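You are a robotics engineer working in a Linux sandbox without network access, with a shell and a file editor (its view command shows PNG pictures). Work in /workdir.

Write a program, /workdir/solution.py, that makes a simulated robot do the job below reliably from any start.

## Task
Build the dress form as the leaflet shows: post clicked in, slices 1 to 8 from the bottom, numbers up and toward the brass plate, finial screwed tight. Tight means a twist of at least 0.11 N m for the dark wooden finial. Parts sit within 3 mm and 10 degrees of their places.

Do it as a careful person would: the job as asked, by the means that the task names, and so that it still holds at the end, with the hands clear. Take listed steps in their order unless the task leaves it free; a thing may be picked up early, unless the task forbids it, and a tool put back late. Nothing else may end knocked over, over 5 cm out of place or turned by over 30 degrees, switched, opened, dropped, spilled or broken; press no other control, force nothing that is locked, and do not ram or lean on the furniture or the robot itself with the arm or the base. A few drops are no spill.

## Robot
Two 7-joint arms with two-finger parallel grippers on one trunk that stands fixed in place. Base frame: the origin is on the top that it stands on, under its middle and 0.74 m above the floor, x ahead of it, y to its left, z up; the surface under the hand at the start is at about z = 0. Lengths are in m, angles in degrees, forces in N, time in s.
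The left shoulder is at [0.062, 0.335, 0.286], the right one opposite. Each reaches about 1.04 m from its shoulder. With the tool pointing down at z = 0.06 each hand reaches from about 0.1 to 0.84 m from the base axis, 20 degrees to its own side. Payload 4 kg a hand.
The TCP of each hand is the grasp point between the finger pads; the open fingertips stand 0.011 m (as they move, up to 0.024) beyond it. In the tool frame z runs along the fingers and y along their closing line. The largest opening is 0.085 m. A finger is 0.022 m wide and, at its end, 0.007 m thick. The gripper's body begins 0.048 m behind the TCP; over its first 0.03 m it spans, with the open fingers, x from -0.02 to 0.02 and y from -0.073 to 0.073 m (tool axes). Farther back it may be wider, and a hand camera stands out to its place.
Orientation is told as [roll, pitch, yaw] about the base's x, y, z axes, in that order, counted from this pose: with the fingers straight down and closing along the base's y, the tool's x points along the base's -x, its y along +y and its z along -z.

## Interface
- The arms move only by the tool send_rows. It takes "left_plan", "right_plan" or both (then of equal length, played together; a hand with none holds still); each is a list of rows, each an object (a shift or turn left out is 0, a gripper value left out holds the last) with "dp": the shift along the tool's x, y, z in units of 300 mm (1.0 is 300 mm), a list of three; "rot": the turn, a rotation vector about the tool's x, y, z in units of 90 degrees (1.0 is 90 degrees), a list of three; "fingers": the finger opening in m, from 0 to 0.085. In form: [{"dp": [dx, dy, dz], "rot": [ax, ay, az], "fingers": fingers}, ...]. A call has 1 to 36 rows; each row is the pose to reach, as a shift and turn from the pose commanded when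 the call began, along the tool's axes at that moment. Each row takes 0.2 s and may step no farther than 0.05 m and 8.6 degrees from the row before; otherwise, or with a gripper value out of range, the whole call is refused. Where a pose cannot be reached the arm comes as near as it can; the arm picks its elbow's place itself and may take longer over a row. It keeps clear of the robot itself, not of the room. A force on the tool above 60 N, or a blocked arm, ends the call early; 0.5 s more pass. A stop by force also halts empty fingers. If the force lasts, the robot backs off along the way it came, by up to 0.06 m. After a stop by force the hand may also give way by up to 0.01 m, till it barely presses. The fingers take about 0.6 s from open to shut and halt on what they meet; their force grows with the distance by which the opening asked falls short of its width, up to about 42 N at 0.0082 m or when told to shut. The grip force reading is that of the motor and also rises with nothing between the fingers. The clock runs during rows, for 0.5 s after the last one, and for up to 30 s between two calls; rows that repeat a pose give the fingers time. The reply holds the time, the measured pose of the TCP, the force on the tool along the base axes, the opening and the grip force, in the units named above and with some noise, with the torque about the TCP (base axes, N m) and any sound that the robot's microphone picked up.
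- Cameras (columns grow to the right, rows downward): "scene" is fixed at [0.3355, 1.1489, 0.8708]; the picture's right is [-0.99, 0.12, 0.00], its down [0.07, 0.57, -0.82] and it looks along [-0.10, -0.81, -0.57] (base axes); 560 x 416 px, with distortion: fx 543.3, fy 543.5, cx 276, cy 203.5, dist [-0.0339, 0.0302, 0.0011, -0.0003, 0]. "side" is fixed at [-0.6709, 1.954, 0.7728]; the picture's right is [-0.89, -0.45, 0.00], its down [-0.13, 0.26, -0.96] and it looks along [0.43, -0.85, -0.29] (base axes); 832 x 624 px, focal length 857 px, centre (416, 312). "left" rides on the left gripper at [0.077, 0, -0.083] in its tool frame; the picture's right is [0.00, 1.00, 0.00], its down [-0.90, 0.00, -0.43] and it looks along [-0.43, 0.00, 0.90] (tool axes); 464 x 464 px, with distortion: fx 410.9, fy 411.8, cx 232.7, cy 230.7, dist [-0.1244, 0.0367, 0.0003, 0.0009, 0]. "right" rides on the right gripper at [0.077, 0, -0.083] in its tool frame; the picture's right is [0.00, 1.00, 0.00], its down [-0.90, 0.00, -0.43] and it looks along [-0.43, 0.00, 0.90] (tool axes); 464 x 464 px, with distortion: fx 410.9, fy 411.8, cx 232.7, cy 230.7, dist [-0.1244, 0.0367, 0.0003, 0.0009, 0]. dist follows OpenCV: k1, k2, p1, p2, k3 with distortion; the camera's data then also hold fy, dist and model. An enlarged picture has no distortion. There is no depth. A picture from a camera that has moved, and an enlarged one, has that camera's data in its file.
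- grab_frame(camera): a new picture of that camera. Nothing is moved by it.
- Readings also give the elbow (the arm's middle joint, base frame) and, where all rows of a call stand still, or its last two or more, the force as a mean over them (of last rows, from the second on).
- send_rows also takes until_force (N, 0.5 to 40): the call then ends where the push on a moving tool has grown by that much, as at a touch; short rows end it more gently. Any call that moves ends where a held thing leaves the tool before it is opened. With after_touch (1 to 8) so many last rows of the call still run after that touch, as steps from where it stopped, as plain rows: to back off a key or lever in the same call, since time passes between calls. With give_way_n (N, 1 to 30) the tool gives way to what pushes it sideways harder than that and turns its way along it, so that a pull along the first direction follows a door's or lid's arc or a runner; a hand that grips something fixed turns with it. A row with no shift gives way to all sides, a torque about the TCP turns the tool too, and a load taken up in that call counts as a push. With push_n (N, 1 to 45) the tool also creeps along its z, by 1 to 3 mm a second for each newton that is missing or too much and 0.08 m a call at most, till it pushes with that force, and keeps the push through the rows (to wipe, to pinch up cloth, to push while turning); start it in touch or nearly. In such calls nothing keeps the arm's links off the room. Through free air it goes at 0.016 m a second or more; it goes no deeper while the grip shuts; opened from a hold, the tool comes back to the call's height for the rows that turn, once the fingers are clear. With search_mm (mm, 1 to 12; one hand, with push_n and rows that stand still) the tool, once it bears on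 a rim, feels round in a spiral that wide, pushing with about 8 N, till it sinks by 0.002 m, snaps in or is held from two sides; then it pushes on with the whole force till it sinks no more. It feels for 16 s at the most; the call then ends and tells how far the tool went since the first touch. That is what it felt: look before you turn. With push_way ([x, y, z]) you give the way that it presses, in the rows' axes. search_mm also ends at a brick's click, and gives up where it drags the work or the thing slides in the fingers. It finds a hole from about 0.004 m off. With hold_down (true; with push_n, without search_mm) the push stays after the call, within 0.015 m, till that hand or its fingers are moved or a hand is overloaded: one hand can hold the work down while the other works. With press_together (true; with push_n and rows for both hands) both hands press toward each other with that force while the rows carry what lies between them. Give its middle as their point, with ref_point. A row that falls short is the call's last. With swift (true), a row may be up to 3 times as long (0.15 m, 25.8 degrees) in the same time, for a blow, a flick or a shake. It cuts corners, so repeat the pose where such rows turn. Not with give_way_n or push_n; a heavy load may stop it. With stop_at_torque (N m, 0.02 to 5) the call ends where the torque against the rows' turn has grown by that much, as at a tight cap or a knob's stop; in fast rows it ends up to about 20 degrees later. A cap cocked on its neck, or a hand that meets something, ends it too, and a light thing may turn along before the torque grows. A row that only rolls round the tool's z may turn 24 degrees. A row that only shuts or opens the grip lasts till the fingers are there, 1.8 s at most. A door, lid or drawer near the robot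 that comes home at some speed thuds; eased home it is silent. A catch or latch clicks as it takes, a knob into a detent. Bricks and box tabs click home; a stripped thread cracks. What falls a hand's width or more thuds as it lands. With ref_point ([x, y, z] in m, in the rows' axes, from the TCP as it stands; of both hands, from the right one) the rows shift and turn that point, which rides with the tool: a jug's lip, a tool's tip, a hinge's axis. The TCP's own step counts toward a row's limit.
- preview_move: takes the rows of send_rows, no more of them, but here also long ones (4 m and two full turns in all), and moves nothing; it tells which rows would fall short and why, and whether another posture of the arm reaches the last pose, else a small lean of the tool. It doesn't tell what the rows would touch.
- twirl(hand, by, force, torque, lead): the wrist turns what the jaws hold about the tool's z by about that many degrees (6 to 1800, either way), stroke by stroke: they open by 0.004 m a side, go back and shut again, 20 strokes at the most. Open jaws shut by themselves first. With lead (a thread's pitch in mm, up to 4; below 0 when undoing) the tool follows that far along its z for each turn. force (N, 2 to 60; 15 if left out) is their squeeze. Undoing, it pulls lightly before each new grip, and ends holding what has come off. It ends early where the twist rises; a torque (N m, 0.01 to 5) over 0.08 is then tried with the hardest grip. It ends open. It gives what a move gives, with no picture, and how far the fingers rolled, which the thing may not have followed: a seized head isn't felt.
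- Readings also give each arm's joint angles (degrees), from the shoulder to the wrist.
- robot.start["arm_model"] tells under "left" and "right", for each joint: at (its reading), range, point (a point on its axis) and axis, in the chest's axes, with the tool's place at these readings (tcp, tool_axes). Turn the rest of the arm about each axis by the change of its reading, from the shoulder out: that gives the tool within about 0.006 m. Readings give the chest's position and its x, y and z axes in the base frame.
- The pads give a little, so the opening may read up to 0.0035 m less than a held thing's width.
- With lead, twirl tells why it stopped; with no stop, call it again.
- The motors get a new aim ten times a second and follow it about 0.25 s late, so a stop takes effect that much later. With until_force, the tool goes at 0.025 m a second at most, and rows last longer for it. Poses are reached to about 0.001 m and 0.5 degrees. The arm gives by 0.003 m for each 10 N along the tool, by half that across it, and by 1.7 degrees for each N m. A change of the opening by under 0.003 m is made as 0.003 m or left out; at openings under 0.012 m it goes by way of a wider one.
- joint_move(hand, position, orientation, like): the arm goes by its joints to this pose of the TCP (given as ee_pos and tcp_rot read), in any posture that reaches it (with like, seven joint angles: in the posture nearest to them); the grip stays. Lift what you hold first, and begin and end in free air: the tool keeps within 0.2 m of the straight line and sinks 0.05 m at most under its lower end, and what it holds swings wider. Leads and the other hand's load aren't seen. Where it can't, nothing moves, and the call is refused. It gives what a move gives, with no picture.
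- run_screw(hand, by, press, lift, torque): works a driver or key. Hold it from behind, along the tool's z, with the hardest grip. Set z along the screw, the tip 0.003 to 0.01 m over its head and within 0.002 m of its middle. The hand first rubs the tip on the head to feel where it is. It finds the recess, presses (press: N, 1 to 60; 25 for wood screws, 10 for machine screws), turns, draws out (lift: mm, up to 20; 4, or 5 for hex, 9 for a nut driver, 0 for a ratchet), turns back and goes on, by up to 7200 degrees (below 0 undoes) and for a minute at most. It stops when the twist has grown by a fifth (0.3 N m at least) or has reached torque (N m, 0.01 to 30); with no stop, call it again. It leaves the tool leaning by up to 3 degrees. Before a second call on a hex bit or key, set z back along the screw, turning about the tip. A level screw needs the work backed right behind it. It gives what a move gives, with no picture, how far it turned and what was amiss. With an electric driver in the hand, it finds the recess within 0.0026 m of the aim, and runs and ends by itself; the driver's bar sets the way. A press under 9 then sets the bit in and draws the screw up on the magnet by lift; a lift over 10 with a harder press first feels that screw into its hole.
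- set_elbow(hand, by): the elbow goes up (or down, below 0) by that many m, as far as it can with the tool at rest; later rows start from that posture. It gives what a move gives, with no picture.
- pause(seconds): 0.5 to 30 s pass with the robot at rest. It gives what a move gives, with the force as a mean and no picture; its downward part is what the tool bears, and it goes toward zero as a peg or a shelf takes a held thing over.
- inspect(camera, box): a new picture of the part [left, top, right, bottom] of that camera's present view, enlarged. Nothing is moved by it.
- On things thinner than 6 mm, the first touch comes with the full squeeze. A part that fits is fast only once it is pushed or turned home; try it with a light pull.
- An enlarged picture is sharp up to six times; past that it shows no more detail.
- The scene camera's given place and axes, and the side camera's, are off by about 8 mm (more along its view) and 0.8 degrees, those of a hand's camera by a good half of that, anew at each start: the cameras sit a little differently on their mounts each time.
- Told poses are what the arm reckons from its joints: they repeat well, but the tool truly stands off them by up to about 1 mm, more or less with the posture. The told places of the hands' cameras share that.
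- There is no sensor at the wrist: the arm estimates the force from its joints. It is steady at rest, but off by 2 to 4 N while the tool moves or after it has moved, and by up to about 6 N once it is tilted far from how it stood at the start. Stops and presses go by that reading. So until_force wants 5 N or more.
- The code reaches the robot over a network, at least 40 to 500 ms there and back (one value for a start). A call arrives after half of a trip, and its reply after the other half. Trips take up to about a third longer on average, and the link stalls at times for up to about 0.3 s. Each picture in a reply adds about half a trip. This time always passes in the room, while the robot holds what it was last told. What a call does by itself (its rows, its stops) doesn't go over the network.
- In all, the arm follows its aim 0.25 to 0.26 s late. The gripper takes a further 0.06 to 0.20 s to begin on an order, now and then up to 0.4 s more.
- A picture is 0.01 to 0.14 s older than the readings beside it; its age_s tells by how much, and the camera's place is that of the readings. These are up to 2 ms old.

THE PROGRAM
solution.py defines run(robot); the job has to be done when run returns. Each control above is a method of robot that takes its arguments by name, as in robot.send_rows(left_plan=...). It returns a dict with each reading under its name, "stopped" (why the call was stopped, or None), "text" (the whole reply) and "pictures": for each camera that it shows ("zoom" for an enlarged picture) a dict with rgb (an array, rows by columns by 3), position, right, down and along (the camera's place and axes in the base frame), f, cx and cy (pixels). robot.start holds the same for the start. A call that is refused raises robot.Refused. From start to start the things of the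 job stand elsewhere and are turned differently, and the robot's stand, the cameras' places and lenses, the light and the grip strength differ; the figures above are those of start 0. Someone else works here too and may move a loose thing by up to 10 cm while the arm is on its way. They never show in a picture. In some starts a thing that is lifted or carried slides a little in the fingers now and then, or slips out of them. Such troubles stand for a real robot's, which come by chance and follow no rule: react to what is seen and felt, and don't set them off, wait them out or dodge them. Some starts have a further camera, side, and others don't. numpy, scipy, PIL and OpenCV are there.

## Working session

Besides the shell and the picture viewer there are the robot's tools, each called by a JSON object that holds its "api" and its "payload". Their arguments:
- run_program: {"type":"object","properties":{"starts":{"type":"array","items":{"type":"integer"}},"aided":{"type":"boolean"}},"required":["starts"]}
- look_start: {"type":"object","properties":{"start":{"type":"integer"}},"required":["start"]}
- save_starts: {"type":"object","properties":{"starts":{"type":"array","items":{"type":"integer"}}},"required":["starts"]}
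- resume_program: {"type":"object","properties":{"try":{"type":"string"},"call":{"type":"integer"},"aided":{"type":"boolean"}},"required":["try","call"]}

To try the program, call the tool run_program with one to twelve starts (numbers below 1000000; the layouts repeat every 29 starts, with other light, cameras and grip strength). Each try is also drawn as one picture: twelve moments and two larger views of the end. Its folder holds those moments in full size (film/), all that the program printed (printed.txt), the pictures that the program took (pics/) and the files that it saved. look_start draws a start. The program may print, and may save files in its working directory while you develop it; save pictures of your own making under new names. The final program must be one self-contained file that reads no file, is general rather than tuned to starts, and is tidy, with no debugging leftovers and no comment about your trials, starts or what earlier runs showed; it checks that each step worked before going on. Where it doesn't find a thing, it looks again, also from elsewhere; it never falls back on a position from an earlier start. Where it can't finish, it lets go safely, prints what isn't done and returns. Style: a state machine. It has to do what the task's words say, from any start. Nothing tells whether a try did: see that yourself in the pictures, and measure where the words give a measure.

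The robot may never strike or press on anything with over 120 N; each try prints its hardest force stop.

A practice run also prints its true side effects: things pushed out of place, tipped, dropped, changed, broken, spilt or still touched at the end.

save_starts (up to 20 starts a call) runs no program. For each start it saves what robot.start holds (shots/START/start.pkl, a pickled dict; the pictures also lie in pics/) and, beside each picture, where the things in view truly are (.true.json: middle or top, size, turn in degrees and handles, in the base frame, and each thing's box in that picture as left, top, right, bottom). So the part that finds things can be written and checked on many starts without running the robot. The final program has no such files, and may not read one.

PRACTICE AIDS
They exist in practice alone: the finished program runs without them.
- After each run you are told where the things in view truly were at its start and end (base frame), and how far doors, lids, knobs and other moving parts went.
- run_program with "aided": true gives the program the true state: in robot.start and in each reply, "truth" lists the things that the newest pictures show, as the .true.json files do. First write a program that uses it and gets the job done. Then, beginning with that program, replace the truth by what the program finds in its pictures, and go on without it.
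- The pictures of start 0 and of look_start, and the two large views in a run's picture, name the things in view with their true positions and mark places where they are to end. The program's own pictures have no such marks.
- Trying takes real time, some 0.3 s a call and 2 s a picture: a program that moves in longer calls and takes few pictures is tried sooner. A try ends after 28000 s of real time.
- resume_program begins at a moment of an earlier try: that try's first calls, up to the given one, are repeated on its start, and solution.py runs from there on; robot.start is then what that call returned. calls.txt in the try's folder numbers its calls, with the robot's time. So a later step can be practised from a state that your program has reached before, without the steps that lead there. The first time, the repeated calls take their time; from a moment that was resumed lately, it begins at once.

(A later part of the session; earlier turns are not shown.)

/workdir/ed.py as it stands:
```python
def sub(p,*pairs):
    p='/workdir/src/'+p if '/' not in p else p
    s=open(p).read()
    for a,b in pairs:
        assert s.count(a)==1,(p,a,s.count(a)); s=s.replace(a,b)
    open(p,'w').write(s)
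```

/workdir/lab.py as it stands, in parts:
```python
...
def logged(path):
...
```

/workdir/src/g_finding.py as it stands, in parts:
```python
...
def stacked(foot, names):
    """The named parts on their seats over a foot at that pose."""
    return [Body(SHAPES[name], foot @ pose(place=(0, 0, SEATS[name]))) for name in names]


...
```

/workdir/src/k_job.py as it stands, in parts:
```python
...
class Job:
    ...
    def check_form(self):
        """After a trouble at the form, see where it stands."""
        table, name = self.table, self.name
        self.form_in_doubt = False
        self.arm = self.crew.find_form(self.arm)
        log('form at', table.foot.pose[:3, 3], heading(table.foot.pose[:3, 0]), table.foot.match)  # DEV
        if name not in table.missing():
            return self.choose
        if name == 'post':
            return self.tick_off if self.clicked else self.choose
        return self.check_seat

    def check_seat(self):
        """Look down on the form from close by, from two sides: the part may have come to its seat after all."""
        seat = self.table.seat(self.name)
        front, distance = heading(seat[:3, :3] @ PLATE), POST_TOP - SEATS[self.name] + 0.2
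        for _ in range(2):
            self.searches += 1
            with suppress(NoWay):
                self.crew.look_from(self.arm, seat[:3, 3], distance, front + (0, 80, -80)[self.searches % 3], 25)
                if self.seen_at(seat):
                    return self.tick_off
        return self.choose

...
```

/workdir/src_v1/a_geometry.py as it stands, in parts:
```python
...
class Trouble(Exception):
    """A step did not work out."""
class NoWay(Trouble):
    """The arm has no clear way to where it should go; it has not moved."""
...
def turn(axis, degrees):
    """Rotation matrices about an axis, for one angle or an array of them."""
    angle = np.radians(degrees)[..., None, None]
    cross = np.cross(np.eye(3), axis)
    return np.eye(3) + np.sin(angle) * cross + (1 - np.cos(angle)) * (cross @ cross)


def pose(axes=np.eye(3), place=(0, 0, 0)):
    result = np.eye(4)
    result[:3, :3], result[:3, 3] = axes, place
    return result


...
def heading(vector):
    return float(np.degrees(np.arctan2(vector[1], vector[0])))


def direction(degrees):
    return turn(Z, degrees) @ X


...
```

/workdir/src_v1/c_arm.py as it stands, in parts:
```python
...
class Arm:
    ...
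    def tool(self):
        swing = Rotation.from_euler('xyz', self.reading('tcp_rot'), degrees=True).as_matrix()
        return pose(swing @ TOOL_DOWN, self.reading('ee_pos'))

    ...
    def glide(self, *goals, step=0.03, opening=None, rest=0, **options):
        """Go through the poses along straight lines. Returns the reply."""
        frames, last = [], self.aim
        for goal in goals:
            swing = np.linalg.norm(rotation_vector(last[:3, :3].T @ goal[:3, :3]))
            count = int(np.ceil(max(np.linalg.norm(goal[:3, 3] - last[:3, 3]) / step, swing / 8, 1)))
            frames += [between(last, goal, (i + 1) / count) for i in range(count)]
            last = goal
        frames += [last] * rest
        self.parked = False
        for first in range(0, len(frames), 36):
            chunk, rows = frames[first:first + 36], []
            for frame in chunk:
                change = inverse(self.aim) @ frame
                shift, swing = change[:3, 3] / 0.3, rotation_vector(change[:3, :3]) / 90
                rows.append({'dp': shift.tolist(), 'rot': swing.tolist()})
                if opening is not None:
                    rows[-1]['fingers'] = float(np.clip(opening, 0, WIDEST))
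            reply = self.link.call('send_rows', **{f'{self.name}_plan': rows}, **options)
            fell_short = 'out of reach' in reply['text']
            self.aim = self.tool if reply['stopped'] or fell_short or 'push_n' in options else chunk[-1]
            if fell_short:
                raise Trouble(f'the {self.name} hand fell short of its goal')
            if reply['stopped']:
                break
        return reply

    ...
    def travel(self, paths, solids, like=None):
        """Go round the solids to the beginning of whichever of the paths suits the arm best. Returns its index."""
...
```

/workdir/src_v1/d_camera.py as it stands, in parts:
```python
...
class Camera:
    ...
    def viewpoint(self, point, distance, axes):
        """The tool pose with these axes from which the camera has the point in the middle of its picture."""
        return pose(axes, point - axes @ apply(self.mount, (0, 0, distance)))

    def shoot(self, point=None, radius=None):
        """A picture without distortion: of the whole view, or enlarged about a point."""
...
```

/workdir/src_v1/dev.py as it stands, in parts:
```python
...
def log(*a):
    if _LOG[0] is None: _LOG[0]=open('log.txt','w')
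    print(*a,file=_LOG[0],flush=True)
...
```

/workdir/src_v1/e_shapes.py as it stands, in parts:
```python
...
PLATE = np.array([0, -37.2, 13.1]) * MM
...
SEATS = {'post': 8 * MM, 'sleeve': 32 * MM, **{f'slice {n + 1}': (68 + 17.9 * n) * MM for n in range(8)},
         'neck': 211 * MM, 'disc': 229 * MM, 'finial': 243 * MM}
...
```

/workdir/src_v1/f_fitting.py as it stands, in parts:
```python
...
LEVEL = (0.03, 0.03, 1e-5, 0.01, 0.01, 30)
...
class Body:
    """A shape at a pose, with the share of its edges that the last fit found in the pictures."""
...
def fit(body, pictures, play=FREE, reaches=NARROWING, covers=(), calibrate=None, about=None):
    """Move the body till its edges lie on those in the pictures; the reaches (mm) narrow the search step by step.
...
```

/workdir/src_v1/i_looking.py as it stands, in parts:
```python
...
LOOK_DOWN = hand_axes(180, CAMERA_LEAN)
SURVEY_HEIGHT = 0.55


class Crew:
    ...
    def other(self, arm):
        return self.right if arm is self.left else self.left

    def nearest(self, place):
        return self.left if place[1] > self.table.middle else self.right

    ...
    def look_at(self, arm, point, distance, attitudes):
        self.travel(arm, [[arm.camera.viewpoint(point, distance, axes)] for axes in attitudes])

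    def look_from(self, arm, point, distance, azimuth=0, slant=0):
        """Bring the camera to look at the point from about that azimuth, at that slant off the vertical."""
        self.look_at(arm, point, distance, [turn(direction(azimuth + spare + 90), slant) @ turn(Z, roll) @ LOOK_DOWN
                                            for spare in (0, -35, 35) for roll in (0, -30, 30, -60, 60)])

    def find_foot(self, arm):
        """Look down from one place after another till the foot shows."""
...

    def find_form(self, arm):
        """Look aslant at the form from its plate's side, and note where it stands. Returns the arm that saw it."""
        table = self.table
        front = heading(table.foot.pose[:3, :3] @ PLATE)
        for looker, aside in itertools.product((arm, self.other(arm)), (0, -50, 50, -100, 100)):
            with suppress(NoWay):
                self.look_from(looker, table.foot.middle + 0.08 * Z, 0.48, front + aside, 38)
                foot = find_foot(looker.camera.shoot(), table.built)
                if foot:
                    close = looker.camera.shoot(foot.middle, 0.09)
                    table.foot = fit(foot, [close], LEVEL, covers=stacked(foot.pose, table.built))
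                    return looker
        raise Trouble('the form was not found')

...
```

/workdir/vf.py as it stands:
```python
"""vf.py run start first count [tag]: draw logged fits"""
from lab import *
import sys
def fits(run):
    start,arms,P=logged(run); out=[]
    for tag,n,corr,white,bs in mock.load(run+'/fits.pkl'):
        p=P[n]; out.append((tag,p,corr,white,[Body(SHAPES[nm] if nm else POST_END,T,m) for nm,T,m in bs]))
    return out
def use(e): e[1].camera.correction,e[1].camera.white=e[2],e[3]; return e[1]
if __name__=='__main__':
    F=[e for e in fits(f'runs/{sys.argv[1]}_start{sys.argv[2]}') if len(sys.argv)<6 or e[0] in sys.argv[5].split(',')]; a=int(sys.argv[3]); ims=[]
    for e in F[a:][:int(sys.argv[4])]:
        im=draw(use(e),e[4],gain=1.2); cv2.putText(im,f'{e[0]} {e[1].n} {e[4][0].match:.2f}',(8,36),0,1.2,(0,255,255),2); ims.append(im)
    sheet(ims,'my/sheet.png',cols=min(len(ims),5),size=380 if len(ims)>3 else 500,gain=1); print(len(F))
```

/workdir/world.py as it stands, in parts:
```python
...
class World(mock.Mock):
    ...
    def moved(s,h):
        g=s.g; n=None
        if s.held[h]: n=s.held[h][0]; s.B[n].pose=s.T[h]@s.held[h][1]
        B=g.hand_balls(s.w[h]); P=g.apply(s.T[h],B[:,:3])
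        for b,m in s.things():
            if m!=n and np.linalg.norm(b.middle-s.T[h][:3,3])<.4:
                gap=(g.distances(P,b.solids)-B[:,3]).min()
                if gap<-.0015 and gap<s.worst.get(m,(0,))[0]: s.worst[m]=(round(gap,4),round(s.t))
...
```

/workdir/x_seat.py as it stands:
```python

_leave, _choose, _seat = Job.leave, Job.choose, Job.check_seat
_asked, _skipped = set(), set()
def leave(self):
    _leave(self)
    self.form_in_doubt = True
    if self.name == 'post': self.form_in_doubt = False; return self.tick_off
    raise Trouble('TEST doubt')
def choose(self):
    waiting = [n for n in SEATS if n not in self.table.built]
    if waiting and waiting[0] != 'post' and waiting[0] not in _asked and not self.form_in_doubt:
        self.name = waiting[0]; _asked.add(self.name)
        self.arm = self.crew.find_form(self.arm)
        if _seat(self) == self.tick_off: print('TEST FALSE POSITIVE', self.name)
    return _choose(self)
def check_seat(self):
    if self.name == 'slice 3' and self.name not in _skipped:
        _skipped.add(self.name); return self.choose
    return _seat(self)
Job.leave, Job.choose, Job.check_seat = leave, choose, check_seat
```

```bash
cd /workdir && for s in 186 187 188 190; do echo "== $s: $(grep -E '^form at' runs/037_start$s/log.txt | sed -E 's/.*\] //' | awk '{printf "%.0f/%.2f ", $1,$2}')"; done; grep -n "class .*Trouble" -A2 src/a_geometry.py; grep -n "NoWay" src/*.py; sed -n 91,114p runs/037_start186/log.txt | grep -v inspect | sed -E 's/ q \[[^]]*\]//' | cut -c1-170
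```

```text
== 186: 14/0.71 14/0.68 14/0.60 14/0.74 14/0.74 14/0.73 14/0.71 14/0.73 14/0.70 14/0.72 14/0.72 14/0.69 14/0.73 14/0.72 14/0.72 
== 187: 180/0.70 23/0.57 156/0.56 180/0.77 179/0.74 179/0.74 179/0.74 179/0.73 179/0.73 180/0.76 -179/0.74 179/0.73 179/0.74 179/0.73 
== 188: -92/0.67 89/0.57 -107/0.58 -92/0.72 -92/0.72 -93/0.78 -92/0.72 -93/0.73 -92/0.71 -92/0.72 -93/0.73 -92/0.72 -92/0.71 -92/0.72 
== 190: 145/0.66 64/0.54 98/0.52 145/0.58 145/0.72 146/0.71 146/0.72 145/0.71 146/0.70 146/0.70 146/0.70 145/0.72 146/0.69 146/0.70 145/0.70 
29:class Trouble(Exception):
30-    """A step did not work out."""
31-
--
33:class NoWay(Trouble):
34-    """The arm has no clear way to where it should go; it has not moved."""
35-
--
37:class Refusal(Trouble):
38-    """The robot refused a call; it has not moved."""
39-
src/a_geometry.py:33:class NoWay(Trouble):
src/c_arm.py:144:        raise NoWay(f'no clear way for the {self.name} arm')
src/i_looking.py:69:            with suppress(NoWay):
src/i_looking.py:91:            with suppress(NoWay):
src/k_job.py:166:            with suppress(NoWay):
src/k_job.py:368:            with suppress(NoWay):
STATE approach post 80
   81 send_ r 208.7 [0.3402, -0.6112, 0.6601] [0.0, 54.7, -180.0] F [-2.3, -1.0, -3.0] w 0.0218 0.1  
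   82 joint l 211.3 [0.5169, 0.3419, 0.5563] [22.3, 26.9, -171.1] F [0.5, 0.7, -1.2] w 0.085 0.0 dq 1 
   83 joint l 213.8 [0.3394, 0.4002, 0.6598] [0.4, 55.2, -179.6] F [0.7, 2.8, -1.0] w 0.085 0.0 dq 1 
   84 joint r 216.7 [0.5707, -0.413, 0.5048] [13.5, 42.1, -132.9] F [0.3, 0.1, -2.4] w 0.0218 0.1 dq 3 
   85 joint r 220.5 [0.4722, -0.046, 0.177] [7.0, 35.6, -77.4] F [0.2, -0.7, -1.3] w 0.0218 0.1 dq 2 
   86 joint r 222.3 [0.4916, -0.0181, 0.1005] [-0.1, 40.0, -96.4] F [0.7, -0.4, -0.9] w 0.0218 0.1 dq 0 
look 0.87 [-0.5202  0.7581  0.0009] [-0.0004  0.0017  0.4314] tilt 90
STATE take post 87
   88 send_ r 223.9 [0.4921, -0.0069, 0.0717] [-0.1, 39.9, -96.2] F [-0.3, 0.9, -1.1] w 0.0218 0.0  
   89 send_ r 226.1 [0.4939, 0.0069, 0.0346] [0.0, 40.0, -96.3] F [-0.4, -0.3, -2.2] w 0.0218 0.1 {'until_force': 7.0} 
   90 send_ r 227.2 [0.494, 0.0067, 0.0349] [0.0, 40.0, -95.9] F [-0.4, 1.0, -1.6] w 0.0082 40.9  
   91 send_ r 229.1 [0.4934, 0.0063, 0.1048] [0.0, 40.0, -95.8] F [-0.9, -0.1, -3.4] w 0.0082 41.2  
in hand 0.63 [-0.2481  0.3213  1.2219] [-0.1793  0.3829 -0.1567]
STATE carry post 92
   93 joint r 233.3 [0.459, -0.0814, 0.1863] [-36.3, 23.3, -131.4] F [-1.0, 0.6, -2.4] w 0.0082 41.0 dq 1 
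   94 joint r 236.2 [0.3173, -0.1762, 0.1832] [-39.0, -22.9, -137.7] F [-1.0, 2.2, -1.3] w 0.0082 40.5 dq 1 
   95 joint r 238.9 [0.3252, -0.2485, 0.1688] [-0.6, -49.6, -168.8] F [-2.1, 2.2, -4.7] w 0.0082 40.7 dq 0 
in hand 0.64 [ 0.1284 -0.7598 -2.224 ] [ 0.3497 -0.8198  0.027 ]
top 0.08 [ 1.8235 -0.8813  0.    ] -0.0
```

```bash
cd /workdir && python3 - <<'E'
from ed import sub
sub('a_geometry.py',('"""The arm has no clear way to where it should go; it has not moved."""','"""The arm has no clear way to where it should go."""'))
sub('c_arm.py',("raise Trouble(f'the {self.name} hand fell short of its goal')","raise NoWay(f'the {self.name} hand fell short of its goal')"))
sub('i_looking.py',
('SURVEY_HEIGHT = 0.55\n','SURVEY_HEIGHT = 0.55\nBEFORE_MAST = 0.04\n'),
('''        self.travel(arm, [[arm.camera.viewpoint(point, distance, axes)] for axes in attitudes])
''','''        tools = [arm.camera.viewpoint(point, distance, axes) for axes in attitudes]
        paths = [[tool] for tool in tools if tool[0, 3] > BEFORE_MAST]
        if not paths:
            raise NoWay('there is no room to look from there')
        self.travel(arm, paths)
'''),
('''    def find_form(self, arm):
        """Look aslant at the form from its plate's side, and note where it stands. Returns the arm that saw it."""
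        table = self.table
        front = heading(table.foot.pose[:3, :3] @ PLATE)
        for looker, aside in itertools.product((arm, self.other(arm)), (0, -50, 50, -100, 100)):
            with suppress(NoWay):
                self.look_from(looker, table.foot.middle + 0.08 * Z, 0.48, front + aside, 38)
                foot = find_foot(looker.camera.shoot(), table.built)
                if foot:
                    close = looker.camera.shoot(foot.middle, 0.09)
                    table.foot = fit(foot, [close], LEVEL, covers=stacked(foot.pose, table.built))
                    return looker
''','''    def find_form(self):
        """Look aslant at the form from its plate's side, and note where it stands. Returns the arm that saw it.
        The next part counts as built here, since it may be on the post and would pass for the plate."""
        table = self.table
        front, parts = heading(table.foot.pose[:3, :3] @ PLATE), list(SEATS)[:len(table.built) + 1]
        for across, aside in itertools.product((1, -1), (0, -50, 50, -100, 100)):
            arm = self.nearest(table.middle * Y + across * direction(front + aside))
            with suppress(NoWay):
                self.look_from(arm, table.foot.middle + 0.08 * Z, 0.48, front + aside, 38)
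                foot = find_foot(arm.camera.shoot(), parts)
                if foot:
                    close = arm.camera.shoot(foot.middle, 0.09)
                    table.foot = fit(foot, [close], LEVEL, covers=stacked(foot.pose, parts))
                    return arm
'''))
sub('k_job.py',('self.crew.find_form(self.arm)','self.crew.find_form()'),('(0, 80, -80)','(0, 60, -60)'))
E
sed -i 's/find_form(self.arm)/find_form()/' x_seat.py
cat > t56.py <<'E'
from lab import *
from vf import fits
import re
names=list(SEATS)
for st in (186,187,188,190):
    run=f'runs/037_start{st}'; F=fits(run); P={e[1].n:e[1] for e in F}
    start,arms,P=logged(run)
    for h,a in arms.items():
        e=[e for e in F if e[1].camera.arm.name==h][-1]; a.camera.correction,a.camera.white=e[2],e[3]
    L=open(run+'/log.txt').read().split('\n'); out=[]; name=None
    for i,l in enumerate(L):
        if l.startswith('STATE check_form'): name=' '.join(l.split()[2:-1])
        if l.startswith('form at'):
            n=int(L[i-2].split()[-1]); parts=names[:names.index(name)+1]
            f=find_foot(P[n],parts)
            if f: f=fit(f,[P[n+1]],LEVEL,covers=stacked(f.pose,parts))
            out.append(f'{name[-6:]}:'+(f'{heading(f.pose[:3,0]):.0f}/{f.match:.2f}' if f else 'None'))
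    print(st,' '.join(out))
E
python3 t56.py; grep -n "def direction" -A4 src/a_geometry.py; ./mk.sh x_seat.py
```

```text
186 post:14/0.73 sleeve:14/0.71 lice 1:14/0.71 lice 2:14/0.74 lice 3:14/0.74 lice 3:14/0.73 lice 4:14/0.71 lice 5:14/0.73 lice 6:14/0.70 lice 7:14/0.72 lice 8:14/0.72 neck:14/0.69 disc:14/0.73 disc:14/0.72 finial:14/0.72
187 sleeve:180/0.72 lice 1:180/0.77 lice 1:None lice 2:180/0.77 lice 3:179/0.74 lice 3:179/0.74 lice 4:179/0.74 lice 5:179/0.73 lice 6:179/0.73 lice 7:180/0.76 lice 8:-179/0.74 neck:179/0.73 disc:179/0.74 finial:179/0.73
188 sleeve:-92/0.69 lice 1:-92/0.72 lice 1:None lice 2:-92/0.72 lice 3:-92/0.72 lice 3:-93/0.78 lice 4:-92/0.72 lice 5:-93/0.73 lice 6:-92/0.71 lice 7:-92/0.72 lice 8:-93/0.73 neck:-92/0.72 disc:-92/0.71 finial:-92/0.72
190 sleeve:145/0.69 lice 1:146/0.71 lice 1:145/0.72 lice 1:145/0.71 lice 2:145/0.72 lice 3:146/0.71 lice 3:146/0.72 lice 4:145/0.71 lice 5:146/0.70 lice 6:146/0.70 lice 7:146/0.70 lice 8:145/0.72 neck:146/0.69 disc:146/0.70 finial:145/0.70
91:def direction(degrees):
92-    return turn(Z, degrees) @ X
93-
94-
95-def meeting_point(eyes, rays, near):
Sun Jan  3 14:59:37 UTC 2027
```

```bash
cd /workdir && python3 - <<'E'
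from ed import sub
sub('i_looking.py',
('''                    close = arm.camera.shoot(foot.middle, 0.09)
                    table.foot = fit(foot, [close], LEVEL, covers=stacked(foot.pose, parts))
                    return arm
''','''                    close = arm.camera.shoot(foot.middle, 0.09)
                    unturned = Body(foot.shape, pose(table.foot.pose[:3, :3], foot.pose[:3, 3]))
                    for body in (foot, unturned):
                        fit(body, [close], LEVEL, covers=stacked(body.pose, parts))
                    table.foot = foot if foot.match > unturned.match + 0.03 else unturned
                    return arm
'''))
E
cat > t57.py <<'E'
from lab import *
from vf import fits
names=list(SEATS)
for st,yaw in ((187,180),(188,-92),(190,145)):
    run=f'runs/037_start{st}'; F=fits(run); start,arms,P=logged(run)
    for h,a in arms.items():
        e=[e for e in F if e[1].camera.arm.name==h][-1]; a.camera.correction,a.camera.white=e[2],e[3]
    L=open(run+'/log.txt').read().split('\n'); out=[]; name=None
    for i,l in enumerate(L):
        if l.startswith('STATE check_form'): name=' '.join(l.split()[2:-1])
        if l.startswith('form at') and name in('slice 1','slice 4','disc'):
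            n=int(L[i-2].split()[-1]); parts=names[:names.index(name)]
            f=find_foot(P[n],parts); ms=[]
            for y in (heading(f.pose[:3,0]),yaw,yaw+7,yaw+15,yaw+90,yaw+180):
                b=Body(f.shape,pose(turn(Z,y),f.pose[:3,3])); fit(b,[P[n+1]],LEVEL,covers=stacked(b.pose,parts)); ms.append(f'{heading(b.pose[:3,0]):.0f}/{b.match:.2f}')
            print(st,name,ms)
E
python3 t57.py; ./mk.sh x_seat.py
```

```text
187 slice 1 ['23/0.57', '180/0.65', '180/0.65', '-171/0.59', '-94/0.58', '2/0.59']
187 slice 1 ['156/0.56', '178/0.55', '-173/0.56', '-165/0.57', '-89/0.54', '1/0.53']
187 slice 4 ['179/0.74', '179/0.74', '179/0.74', '-176/0.69', '-90/0.72', '2/0.66']
187 disc ['179/0.74', '179/0.74', '179/0.73', '-177/0.69', '-89/0.72', '0/0.65']
188 slice 1 ['89/0.57', '-92/0.60', '-92/0.60', '-78/0.55', '-3/0.55', '89/0.57']
188 slice 1 ['-107/0.58', '-97/0.59', '-88/0.59', '-78/0.60', '-3/0.58', '87/0.58']
188 slice 4 ['-92/0.72', '-92/0.72', '-92/0.72', '-81/0.65', '-2/0.61', '88/0.72']
188 disc ['-92/0.71', '-92/0.71', '-92/0.71', '-83/0.64', '-3/0.60', '88/0.71']
190 slice 1 ['64/0.54', '146/0.60', '146/0.60', '154/0.56', '-124/0.54', '-38/0.56']
190 slice 1 ['98/0.52', '145/0.59', '145/0.60', '156/0.54', '-122/0.53', '-36/0.56']
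190 slice 1 ['145/0.58', '145/0.58', '145/0.58', '155/0.54', '-127/0.52', '-34/0.55']
190 slice 4 ['145/0.71', '145/0.71', '145/0.71', '154/0.65', '-123/0.59', '-36/0.70']
190 disc ['146/0.70', '146/0.70', '146/0.70', '154/0.65', '-124/0.60', '-34/0.70']
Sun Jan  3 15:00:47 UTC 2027
```

{"api": "run_program", "payload": {"starts": [188,187,186,190]}}

```text
start 188: the program ran to its end; ended at 1752 s after 761 calls; force stops 0; side effects: none; picture: runs/038_start188/film.png
truly, at the start (base frame, m): dress form foot middle [0.241, -0.041, 0.014], turned -92.0 degrees; long dark sleeve middle [0.448, 0.213, 0.026], turned -117.0 degrees; dress form slice middle [0.271, -0.317, 0.017], turned -90.0 degrees; dress form slice middle [0.361, 0.258, 0.017], turned 90.0 degrees; dress form slice middle [0.217, 0.132, 0.015], turned -156.0 degrees; dress form slice middle [0.35, -0.165, 0.017], turned 124.0 degrees; dress form slice middle [0.252, 0.244, 0.017], turned -60.0 degrees; dress form slice middle [0.384, -0.294, 0.017], turned 86.0 degrees; dress form slice middle [0.359, 0.132, 0.017], turned -86.0 degrees; dress form slice middle [0.27, -0.192, 0.017], turned -84.0 degrees; short pale neck middle [0.448, -0.335, 0.017], turned 90.0 degrees; brass neck disc middle [0.473, -0.225, 0.012], turned -163.0 degrees; flat metal post middle [0.501, 0.132, 0.013], turned 0.0 degrees; dark wooden finial middle [0.462, -0.042, 0.013], turned -69.0 degrees; dress form leaflet middle [0.623, -0.03, 0.133], turned -90.0 degrees; finial board middle [0.358, -0.255, 0.009], turned -90.0 degrees
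truly, at the end (base frame, m): dress form foot middle [0.242, -0.039, 0.014], turned -82.0 degrees; long dark sleeve middle [0.243, -0.04, 0.05], turned -34.0 degrees; dress form slice middle [0.243, -0.039, 0.077], turned -84.0 degrees; dress form slice middle [0.243, -0.039, 0.095], turned -84.0 degrees; dress form slice middle [0.244, -0.039, 0.113], turned -84.0 degrees; dress form slice middle [0.241, -0.039, 0.131], turned -83.0 degrees; dress form slice middle [0.238, -0.04, 0.149], turned -83.0 degrees; dress form slice middle [0.239, -0.04, 0.166], turned -83.0 degrees; dress form slice middle [0.24, -0.04, 0.184], turned -84.0 degrees; dress form slice middle [0.242, -0.039, 0.202], turned -84.0 degrees; short pale neck middle [0.242, -0.039, 0.22], turned 139.0 degrees; brass neck disc middle [0.242, -0.039, 0.233], turned -178.0 degrees; flat metal post middle [0.242, -0.039, 0.128], turned 97.0 degrees; dark wooden finial middle [0.242, -0.039, 0.254], turned -138.0 degrees
sleeve: the fingers did not get hold of it
sleeve: TEST doubt
slice 1: TEST doubt
slice 2: TEST doubt
slice 3: TEST doubt
slice 3: it was not found
slice 4: TEST doubt
slice 5: TEST doubt
slice 6: TEST doubt
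slice 7: TEST doubt
slice 8: TEST doubt
neck: there is no way to take it
neck: TEST doubt
disc: the form is not seen where it stood
disc: TEST doubt
finial: TEST doubt
The dress form is built.

start 187: the program ran to its end; ended at 1551 s after 712 calls; force stops 0; side effects: none; picture: runs/038_start187/film.png
truly, at the start (base frame, m): dress form foot middle [0.229, -0.025, 0.014], turned -179.0 degrees; long dark sleeve middle [0.437, 0.211, 0.026], turned -141.0 degrees; dress form slice middle [0.271, -0.317, 0.017], turned -90.0 degrees; dress form slice middle [0.346, 0.313, 0.017], turned -168.0 degrees; dress form slice middle [0.24, 0.137, 0.017], turned -172.0 degrees; dress form slice middle [0.367, -0.201, 0.017], turned 117.0 degrees; dress form slice middle [0.221, 0.265, 0.016], turned -17.0 degrees; dress form slice middle [0.372, -0.331, 0.017], turned -118.0 degrees; dress form slice middle [0.372, 0.128, 0.017], turned -169.0 degrees; dress form slice middle [0.218, -0.204, 0.016], turned 27.0 degrees; short pale neck middle [0.471, -0.308, 0.017], turned -84.0 degrees; brass neck disc middle [0.495, -0.254, 0.01], turned 85.0 degrees; flat metal post middle [0.468, 0.322, 0.015], turned 166.0 degrees; dark wooden finial middle [0.499, -0.376, 0.015], turned -10.0 degrees; dress form leaflet middle [0.623, -0.03, 0.133], turned -90.0 degrees; finial board middle [0.358, -0.255, 0.009], turned -90.0 degrees
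truly, at the end (base frame, m): dress form foot middle [0.229, -0.025, 0.014], turned -179.0 degrees; long dark sleeve middle [0.228, -0.024, 0.05], turned -3.0 degrees; dress form slice middle [0.228, -0.026, 0.077], turned -180.0 degrees; dress form slice middle [0.228, -0.026, 0.095], turned -180.0 degrees; dress form slice middle [0.228, -0.026, 0.113], turned 180.0 degrees; dress form slice middle [0.228, -0.024, 0.131], turned -180.0 degrees; dress form slice middle [0.229, -0.021, 0.149], turned 179.0 degrees; dress form slice middle [0.228, -0.021, 0.166], turned -180.0 degrees; dress form slice middle [0.228, -0.022, 0.184], turned -179.0 degrees; dress form slice middle [0.229, -0.025, 0.202], turned -179.0 degrees; short pale neck middle [0.229, -0.025, 0.22], turned -24.0 degrees; brass neck disc middle [0.228, -0.025, 0.233], turned -37.0 degrees; flat metal post middle [0.229, -0.025, 0.128], turned 1.0 degrees; dark wooden finial middle [0.499, -0.374, 0.015], turned 25.0 degrees
post: it slipped out of the fingers
sleeve: TEST doubt
slice 1: TEST doubt
slice 2: TEST doubt
slice 3: TEST doubt
slice 3: it was not found
slice 4: TEST doubt
slice 5: TEST doubt
slice 6: the fingers did not get hold of it
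slice 6: TEST doubt
slice 7: TEST doubt
slice 8: TEST doubt
neck: TEST doubt
disc: TEST doubt
finial: no clear way for the right arm
finial: no clear way for the right arm
finial: no clear way for the right arm
finial: no clear way for the right arm
finial: no clear way for the right arm
finial: no clear way for the right arm
finial: there is no way to take it
finial: there is no way to take it
finial: there is no way to take it
finial: there is no way to take it
finial: there is no way to take it
finial: there is no way to take it
Not done: finial, tightening the finial

start 186: the program ran to its end; ended at 1761 s after 837 calls; force stops 0; side effects: none; picture: runs/038_start186/film.png
truly, at the start (base frame, m): dress form foot middle [0.23, -0.23, 0.014], turned 11.0 degrees; long dark sleeve middle [0.47, 0.151, 0.015], turned -5.0 degrees; dress form slice middle [0.235, -0.525, 0.017], turned -68.0 degrees; dress form slice middle [0.361, 0.058, 0.017], turned 90.0 degrees; dress form slice middle [0.254, -0.089, 0.017], turned 147.0 degrees; dress form slice middle [0.374, -0.424, 0.017], turned -7.0 degrees; dress form slice middle [0.214, 0.099, 0.014], turned -58.0 degrees; dress form slice middle [0.428, -0.539, 0.017], turned -88.0 degrees; dress form slice middle [0.359, -0.068, 0.017], turned -86.0 degrees; dress form slice middle [0.24, -0.37, 0.017], turned 161.0 degrees; short pale neck middle [0.49, -0.58, 0.017], turned 109.0 degrees; brass neck disc middle [0.401, -0.337, 0.012], turned -27.0 degrees; flat metal post middle [0.492, -0.008, 0.015], turned -180.0 degrees; dark wooden finial middle [0.47, -0.425, 0.022], turned -104.0 degrees; finial board middle [0.368, -0.46, 0.009], turned -90.0 degrees; dress form leaflet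 middle [0.626, -0.252, 0.133], turned -90.0 degrees
truly, at the end (base frame, m): dress form foot middle [0.229, -0.227, 0.014], turned 4.0 degrees; long dark sleeve middle [0.228, -0.227, 0.05], turned 90.0 degrees; dress form slice middle [0.228, -0.226, 0.077], turned 5.0 degrees; dress form slice middle [0.229, -0.226, 0.095], turned 4.0 degrees; dress form slice middle [0.228, -0.225, 0.113], turned 4.0 degrees; dress form slice middle [0.229, -0.228, 0.131], turned 5.0 degrees; dress form slice middle [0.229, -0.231, 0.149], turned 5.0 degrees; dress form slice middle [0.229, -0.231, 0.167], turned 3.0 degrees; dress form slice middle [0.229, -0.23, 0.185], turned 4.0 degrees; dress form slice middle [0.229, -0.227, 0.203], turned 4.0 degrees; short pale neck middle [0.229, -0.226, 0.221], turned -165.0 degrees; brass neck disc middle [0.228, -0.226, 0.234], turned -63.0 degrees; flat metal post middle [0.229, -0.227, 0.128], turned 4.0 degrees; dark wooden finial middle [0.229, -0.227, 0.255], turned -21.0 degrees
post: there is no way to take it
post: the right arm was stopped on its way: stopped (right hand): the held thing left the tool; the commanded pose is now the measured one
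sleeve: TEST doubt
slice 1: TEST doubt
slice 2: TEST doubt
slice 3: it does not lie where it did
slice 3: TEST doubt
slice 3: it was not found
slice 4: it slipped out of the fingers
slice 4: TEST doubt
slice 5: the left arm was stopped on its way: stopped (left hand): the held thing left the tool; the commanded pose is now the measured one
slice 5: TEST doubt
slice 6: TEST doubt
slice 7: TEST doubt
slice 8: TEST doubt
neck: there is no way to take it
neck: TEST doubt
disc: TEST doubt
finial: it does not lie where it did
finial: the right arm was stopped on its way: stopped (right hand): the held thing left the tool; the commanded pose is now the measured one
finial: TEST doubt
The dress form is built.

start 190: the program ran to its end; ended at 1468 s after 702 calls; force stops 0; side effects: none; picture: runs/038_start190/film.png
truly, at the start (base frame, m): dress form foot middle [0.353, -0.132, 0.014], turned 145.0 degrees; long dark sleeve middle [0.45, 0.03, 0.026], turned 90.0 degrees; dress form slice middle [0.22, -0.429, 0.016], turned -171.0 degrees; dress form slice middle [0.359, 0.207, 0.017], turned -23.0 degrees; dress form slice middle [0.233, 0.066, 0.017], turned -62.0 degrees; dress form slice middle [0.395, -0.266, 0.017], turned 50.0 degrees; dress form slice middle [0.237, 0.171, 0.017], turned -32.0 degrees; dress form slice middle [0.368, -0.382, 0.017], turned 167.0 degrees; dress form slice middle [0.359, 0.032, 0.017], turned -86.0 degrees; dress form slice middle [0.288, -0.302, 0.017], turned 177.0 degrees; short pale neck middle [0.497, -0.435, 0.014], turned 108.0 degrees; brass neck disc middle [0.466, -0.368, 0.012], turned 18.0 degrees; flat metal post middle [0.493, 0.091, 0.015], turned 76.0 degrees; dark wooden finial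 middle [0.499, -0.231, 0.016], turned -2.0 degrees; dress form leaflet middle [0.623, -0.13, 0.133], turned -90.0 degrees; post board middle [0.358, 0.095, 0.016], turned -90.0 degrees
truly, at the end (base frame, m): dress form foot middle [0.353, -0.131, 0.014], turned 140.0 degrees; long dark sleeve middle [0.353, -0.131, 0.05], turned 85.0 degrees; dress form slice middle [0.352, -0.131, 0.077], turned 142.0 degrees; dress form slice middle [0.353, -0.132, 0.095], turned 141.0 degrees; dress form slice middle [0.352, -0.131, 0.113], turned 140.0 degrees; dress form slice middle [0.354, -0.13, 0.131], turned 141.0 degrees; dress form slice middle [0.356, -0.127, 0.149], turned 141.0 degrees; dress form slice middle [0.356, -0.128, 0.166], turned 140.0 degrees; dress form slice middle [0.355, -0.128, 0.184], turned 140.0 degrees; dress form slice middle [0.353, -0.131, 0.202], turned 140.0 degrees; short pale neck middle [0.354, -0.131, 0.22], turned -176.0 degrees; brass neck disc middle [0.354, -0.131, 0.233], turned 53.0 degrees; flat metal post middle [0.353, -0.131, 0.128], turned 140.0 degrees; dark wooden finial middle [0.353, -0.131, 0.254], turned -13.0 degrees
sleeve: TEST doubt
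slice 1: TEST doubt
slice 2: TEST doubt
slice 3: TEST doubt
slice 3: it was not found
slice 4: TEST doubt
slice 5: TEST doubt
slice 6: TEST doubt
slice 7: TEST doubt
slice 8: TEST doubt
neck: TEST doubt
disc: it slipped out of the fingers
disc: TEST doubt
finial: TEST doubt
The dress form is built.
```

```bash
cd /workdir && ls && ls src && wc -l src/*.py && cat lg.sh && ls runs 2>/dev/null | tail; ls -d */ | head -50
```

```text
__pycache__
base0.py
bl.py
ed.py
exp1.py
exp2.py
final.sh
final_v1.py
lab.py
lg.sh
mk.sh
mock.py
my
pics
replay.py
runs
sh2.py
sheet.py
shots
sm.py
solution.py
src
src_before_tidy
src_v1
start0
t1.py
t10.py
t11.py
t12.py
t13.py
t14.py
t15.py
t16.py
t17.py
t18.py
t19.py
t2.py
t20.py
t21.py
t22.py
t23.py
t24.py
t25.py
t26.py
t27.py
t28.py
t3.py
t30.py
t31.py
t32.py
t33.py
t34.py
t4.py
t40.py
t41.py
t5.py
t50.py
t51.py
t52.py
t53.py
t54.py
t55.py
t56.py
t57.py
t6.py
t7.py
t8.py
t9.py
t_kin.py
tt.py
v1.py
vf.py
vg.py
world.py
x_drag.py
x_res.py
x_screw.py
x_screw2.py
x_screw3.py
x_screw4.py
x_screw5.py
x_seat.py
x_sq.py
x_twirl.py
a_geometry.py
b_kinematics.py
c_arm.py
d_camera.py
dev.py
e_shapes.py
f_fitting.py
g_finding.py
h_table.py
i_looking.py
j_planning.py
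k_job.py
   154 src/a_geometry.py
   133 src/b_kinematics.py
   224 src/c_arm.py
   106 src/d_camera.py
    66 src/dev.py
   132 src/e_shapes.py
   130 src/f_fitting.py
   295 src/g_finding.py
   146 src/h_table.py
   158 src/i_looking.py
   301 src/j_planning.py
   441 src/k_job.py
  2286 total
#!/bin/bash
# lg.sh run start [from-pattern] [lines]
f=$(ls -d /workdir/runs/$1_start$2)/log.txt
sed -n "/${3:-PLAN}/,\$p" $f | grep -v ' inspect ' | sed -E "s/ q \[[^]]*\]//; s/  +/ /g; s/'push_way': \[[^]]*\],?//; s/([0-9]\.[0-9]{4})[0-9]+/\1/g" | head -${4:-60} | cut -c1-${5:-330}
036_start188
036_start190
037_start186
037_start187
037_start188
037_start190
038_start186
038_start187
038_start188
038_start190
__pycache__/
my/
pics/
runs/
shots/
src/
src_before_tidy/
src_v1/
start0/
```

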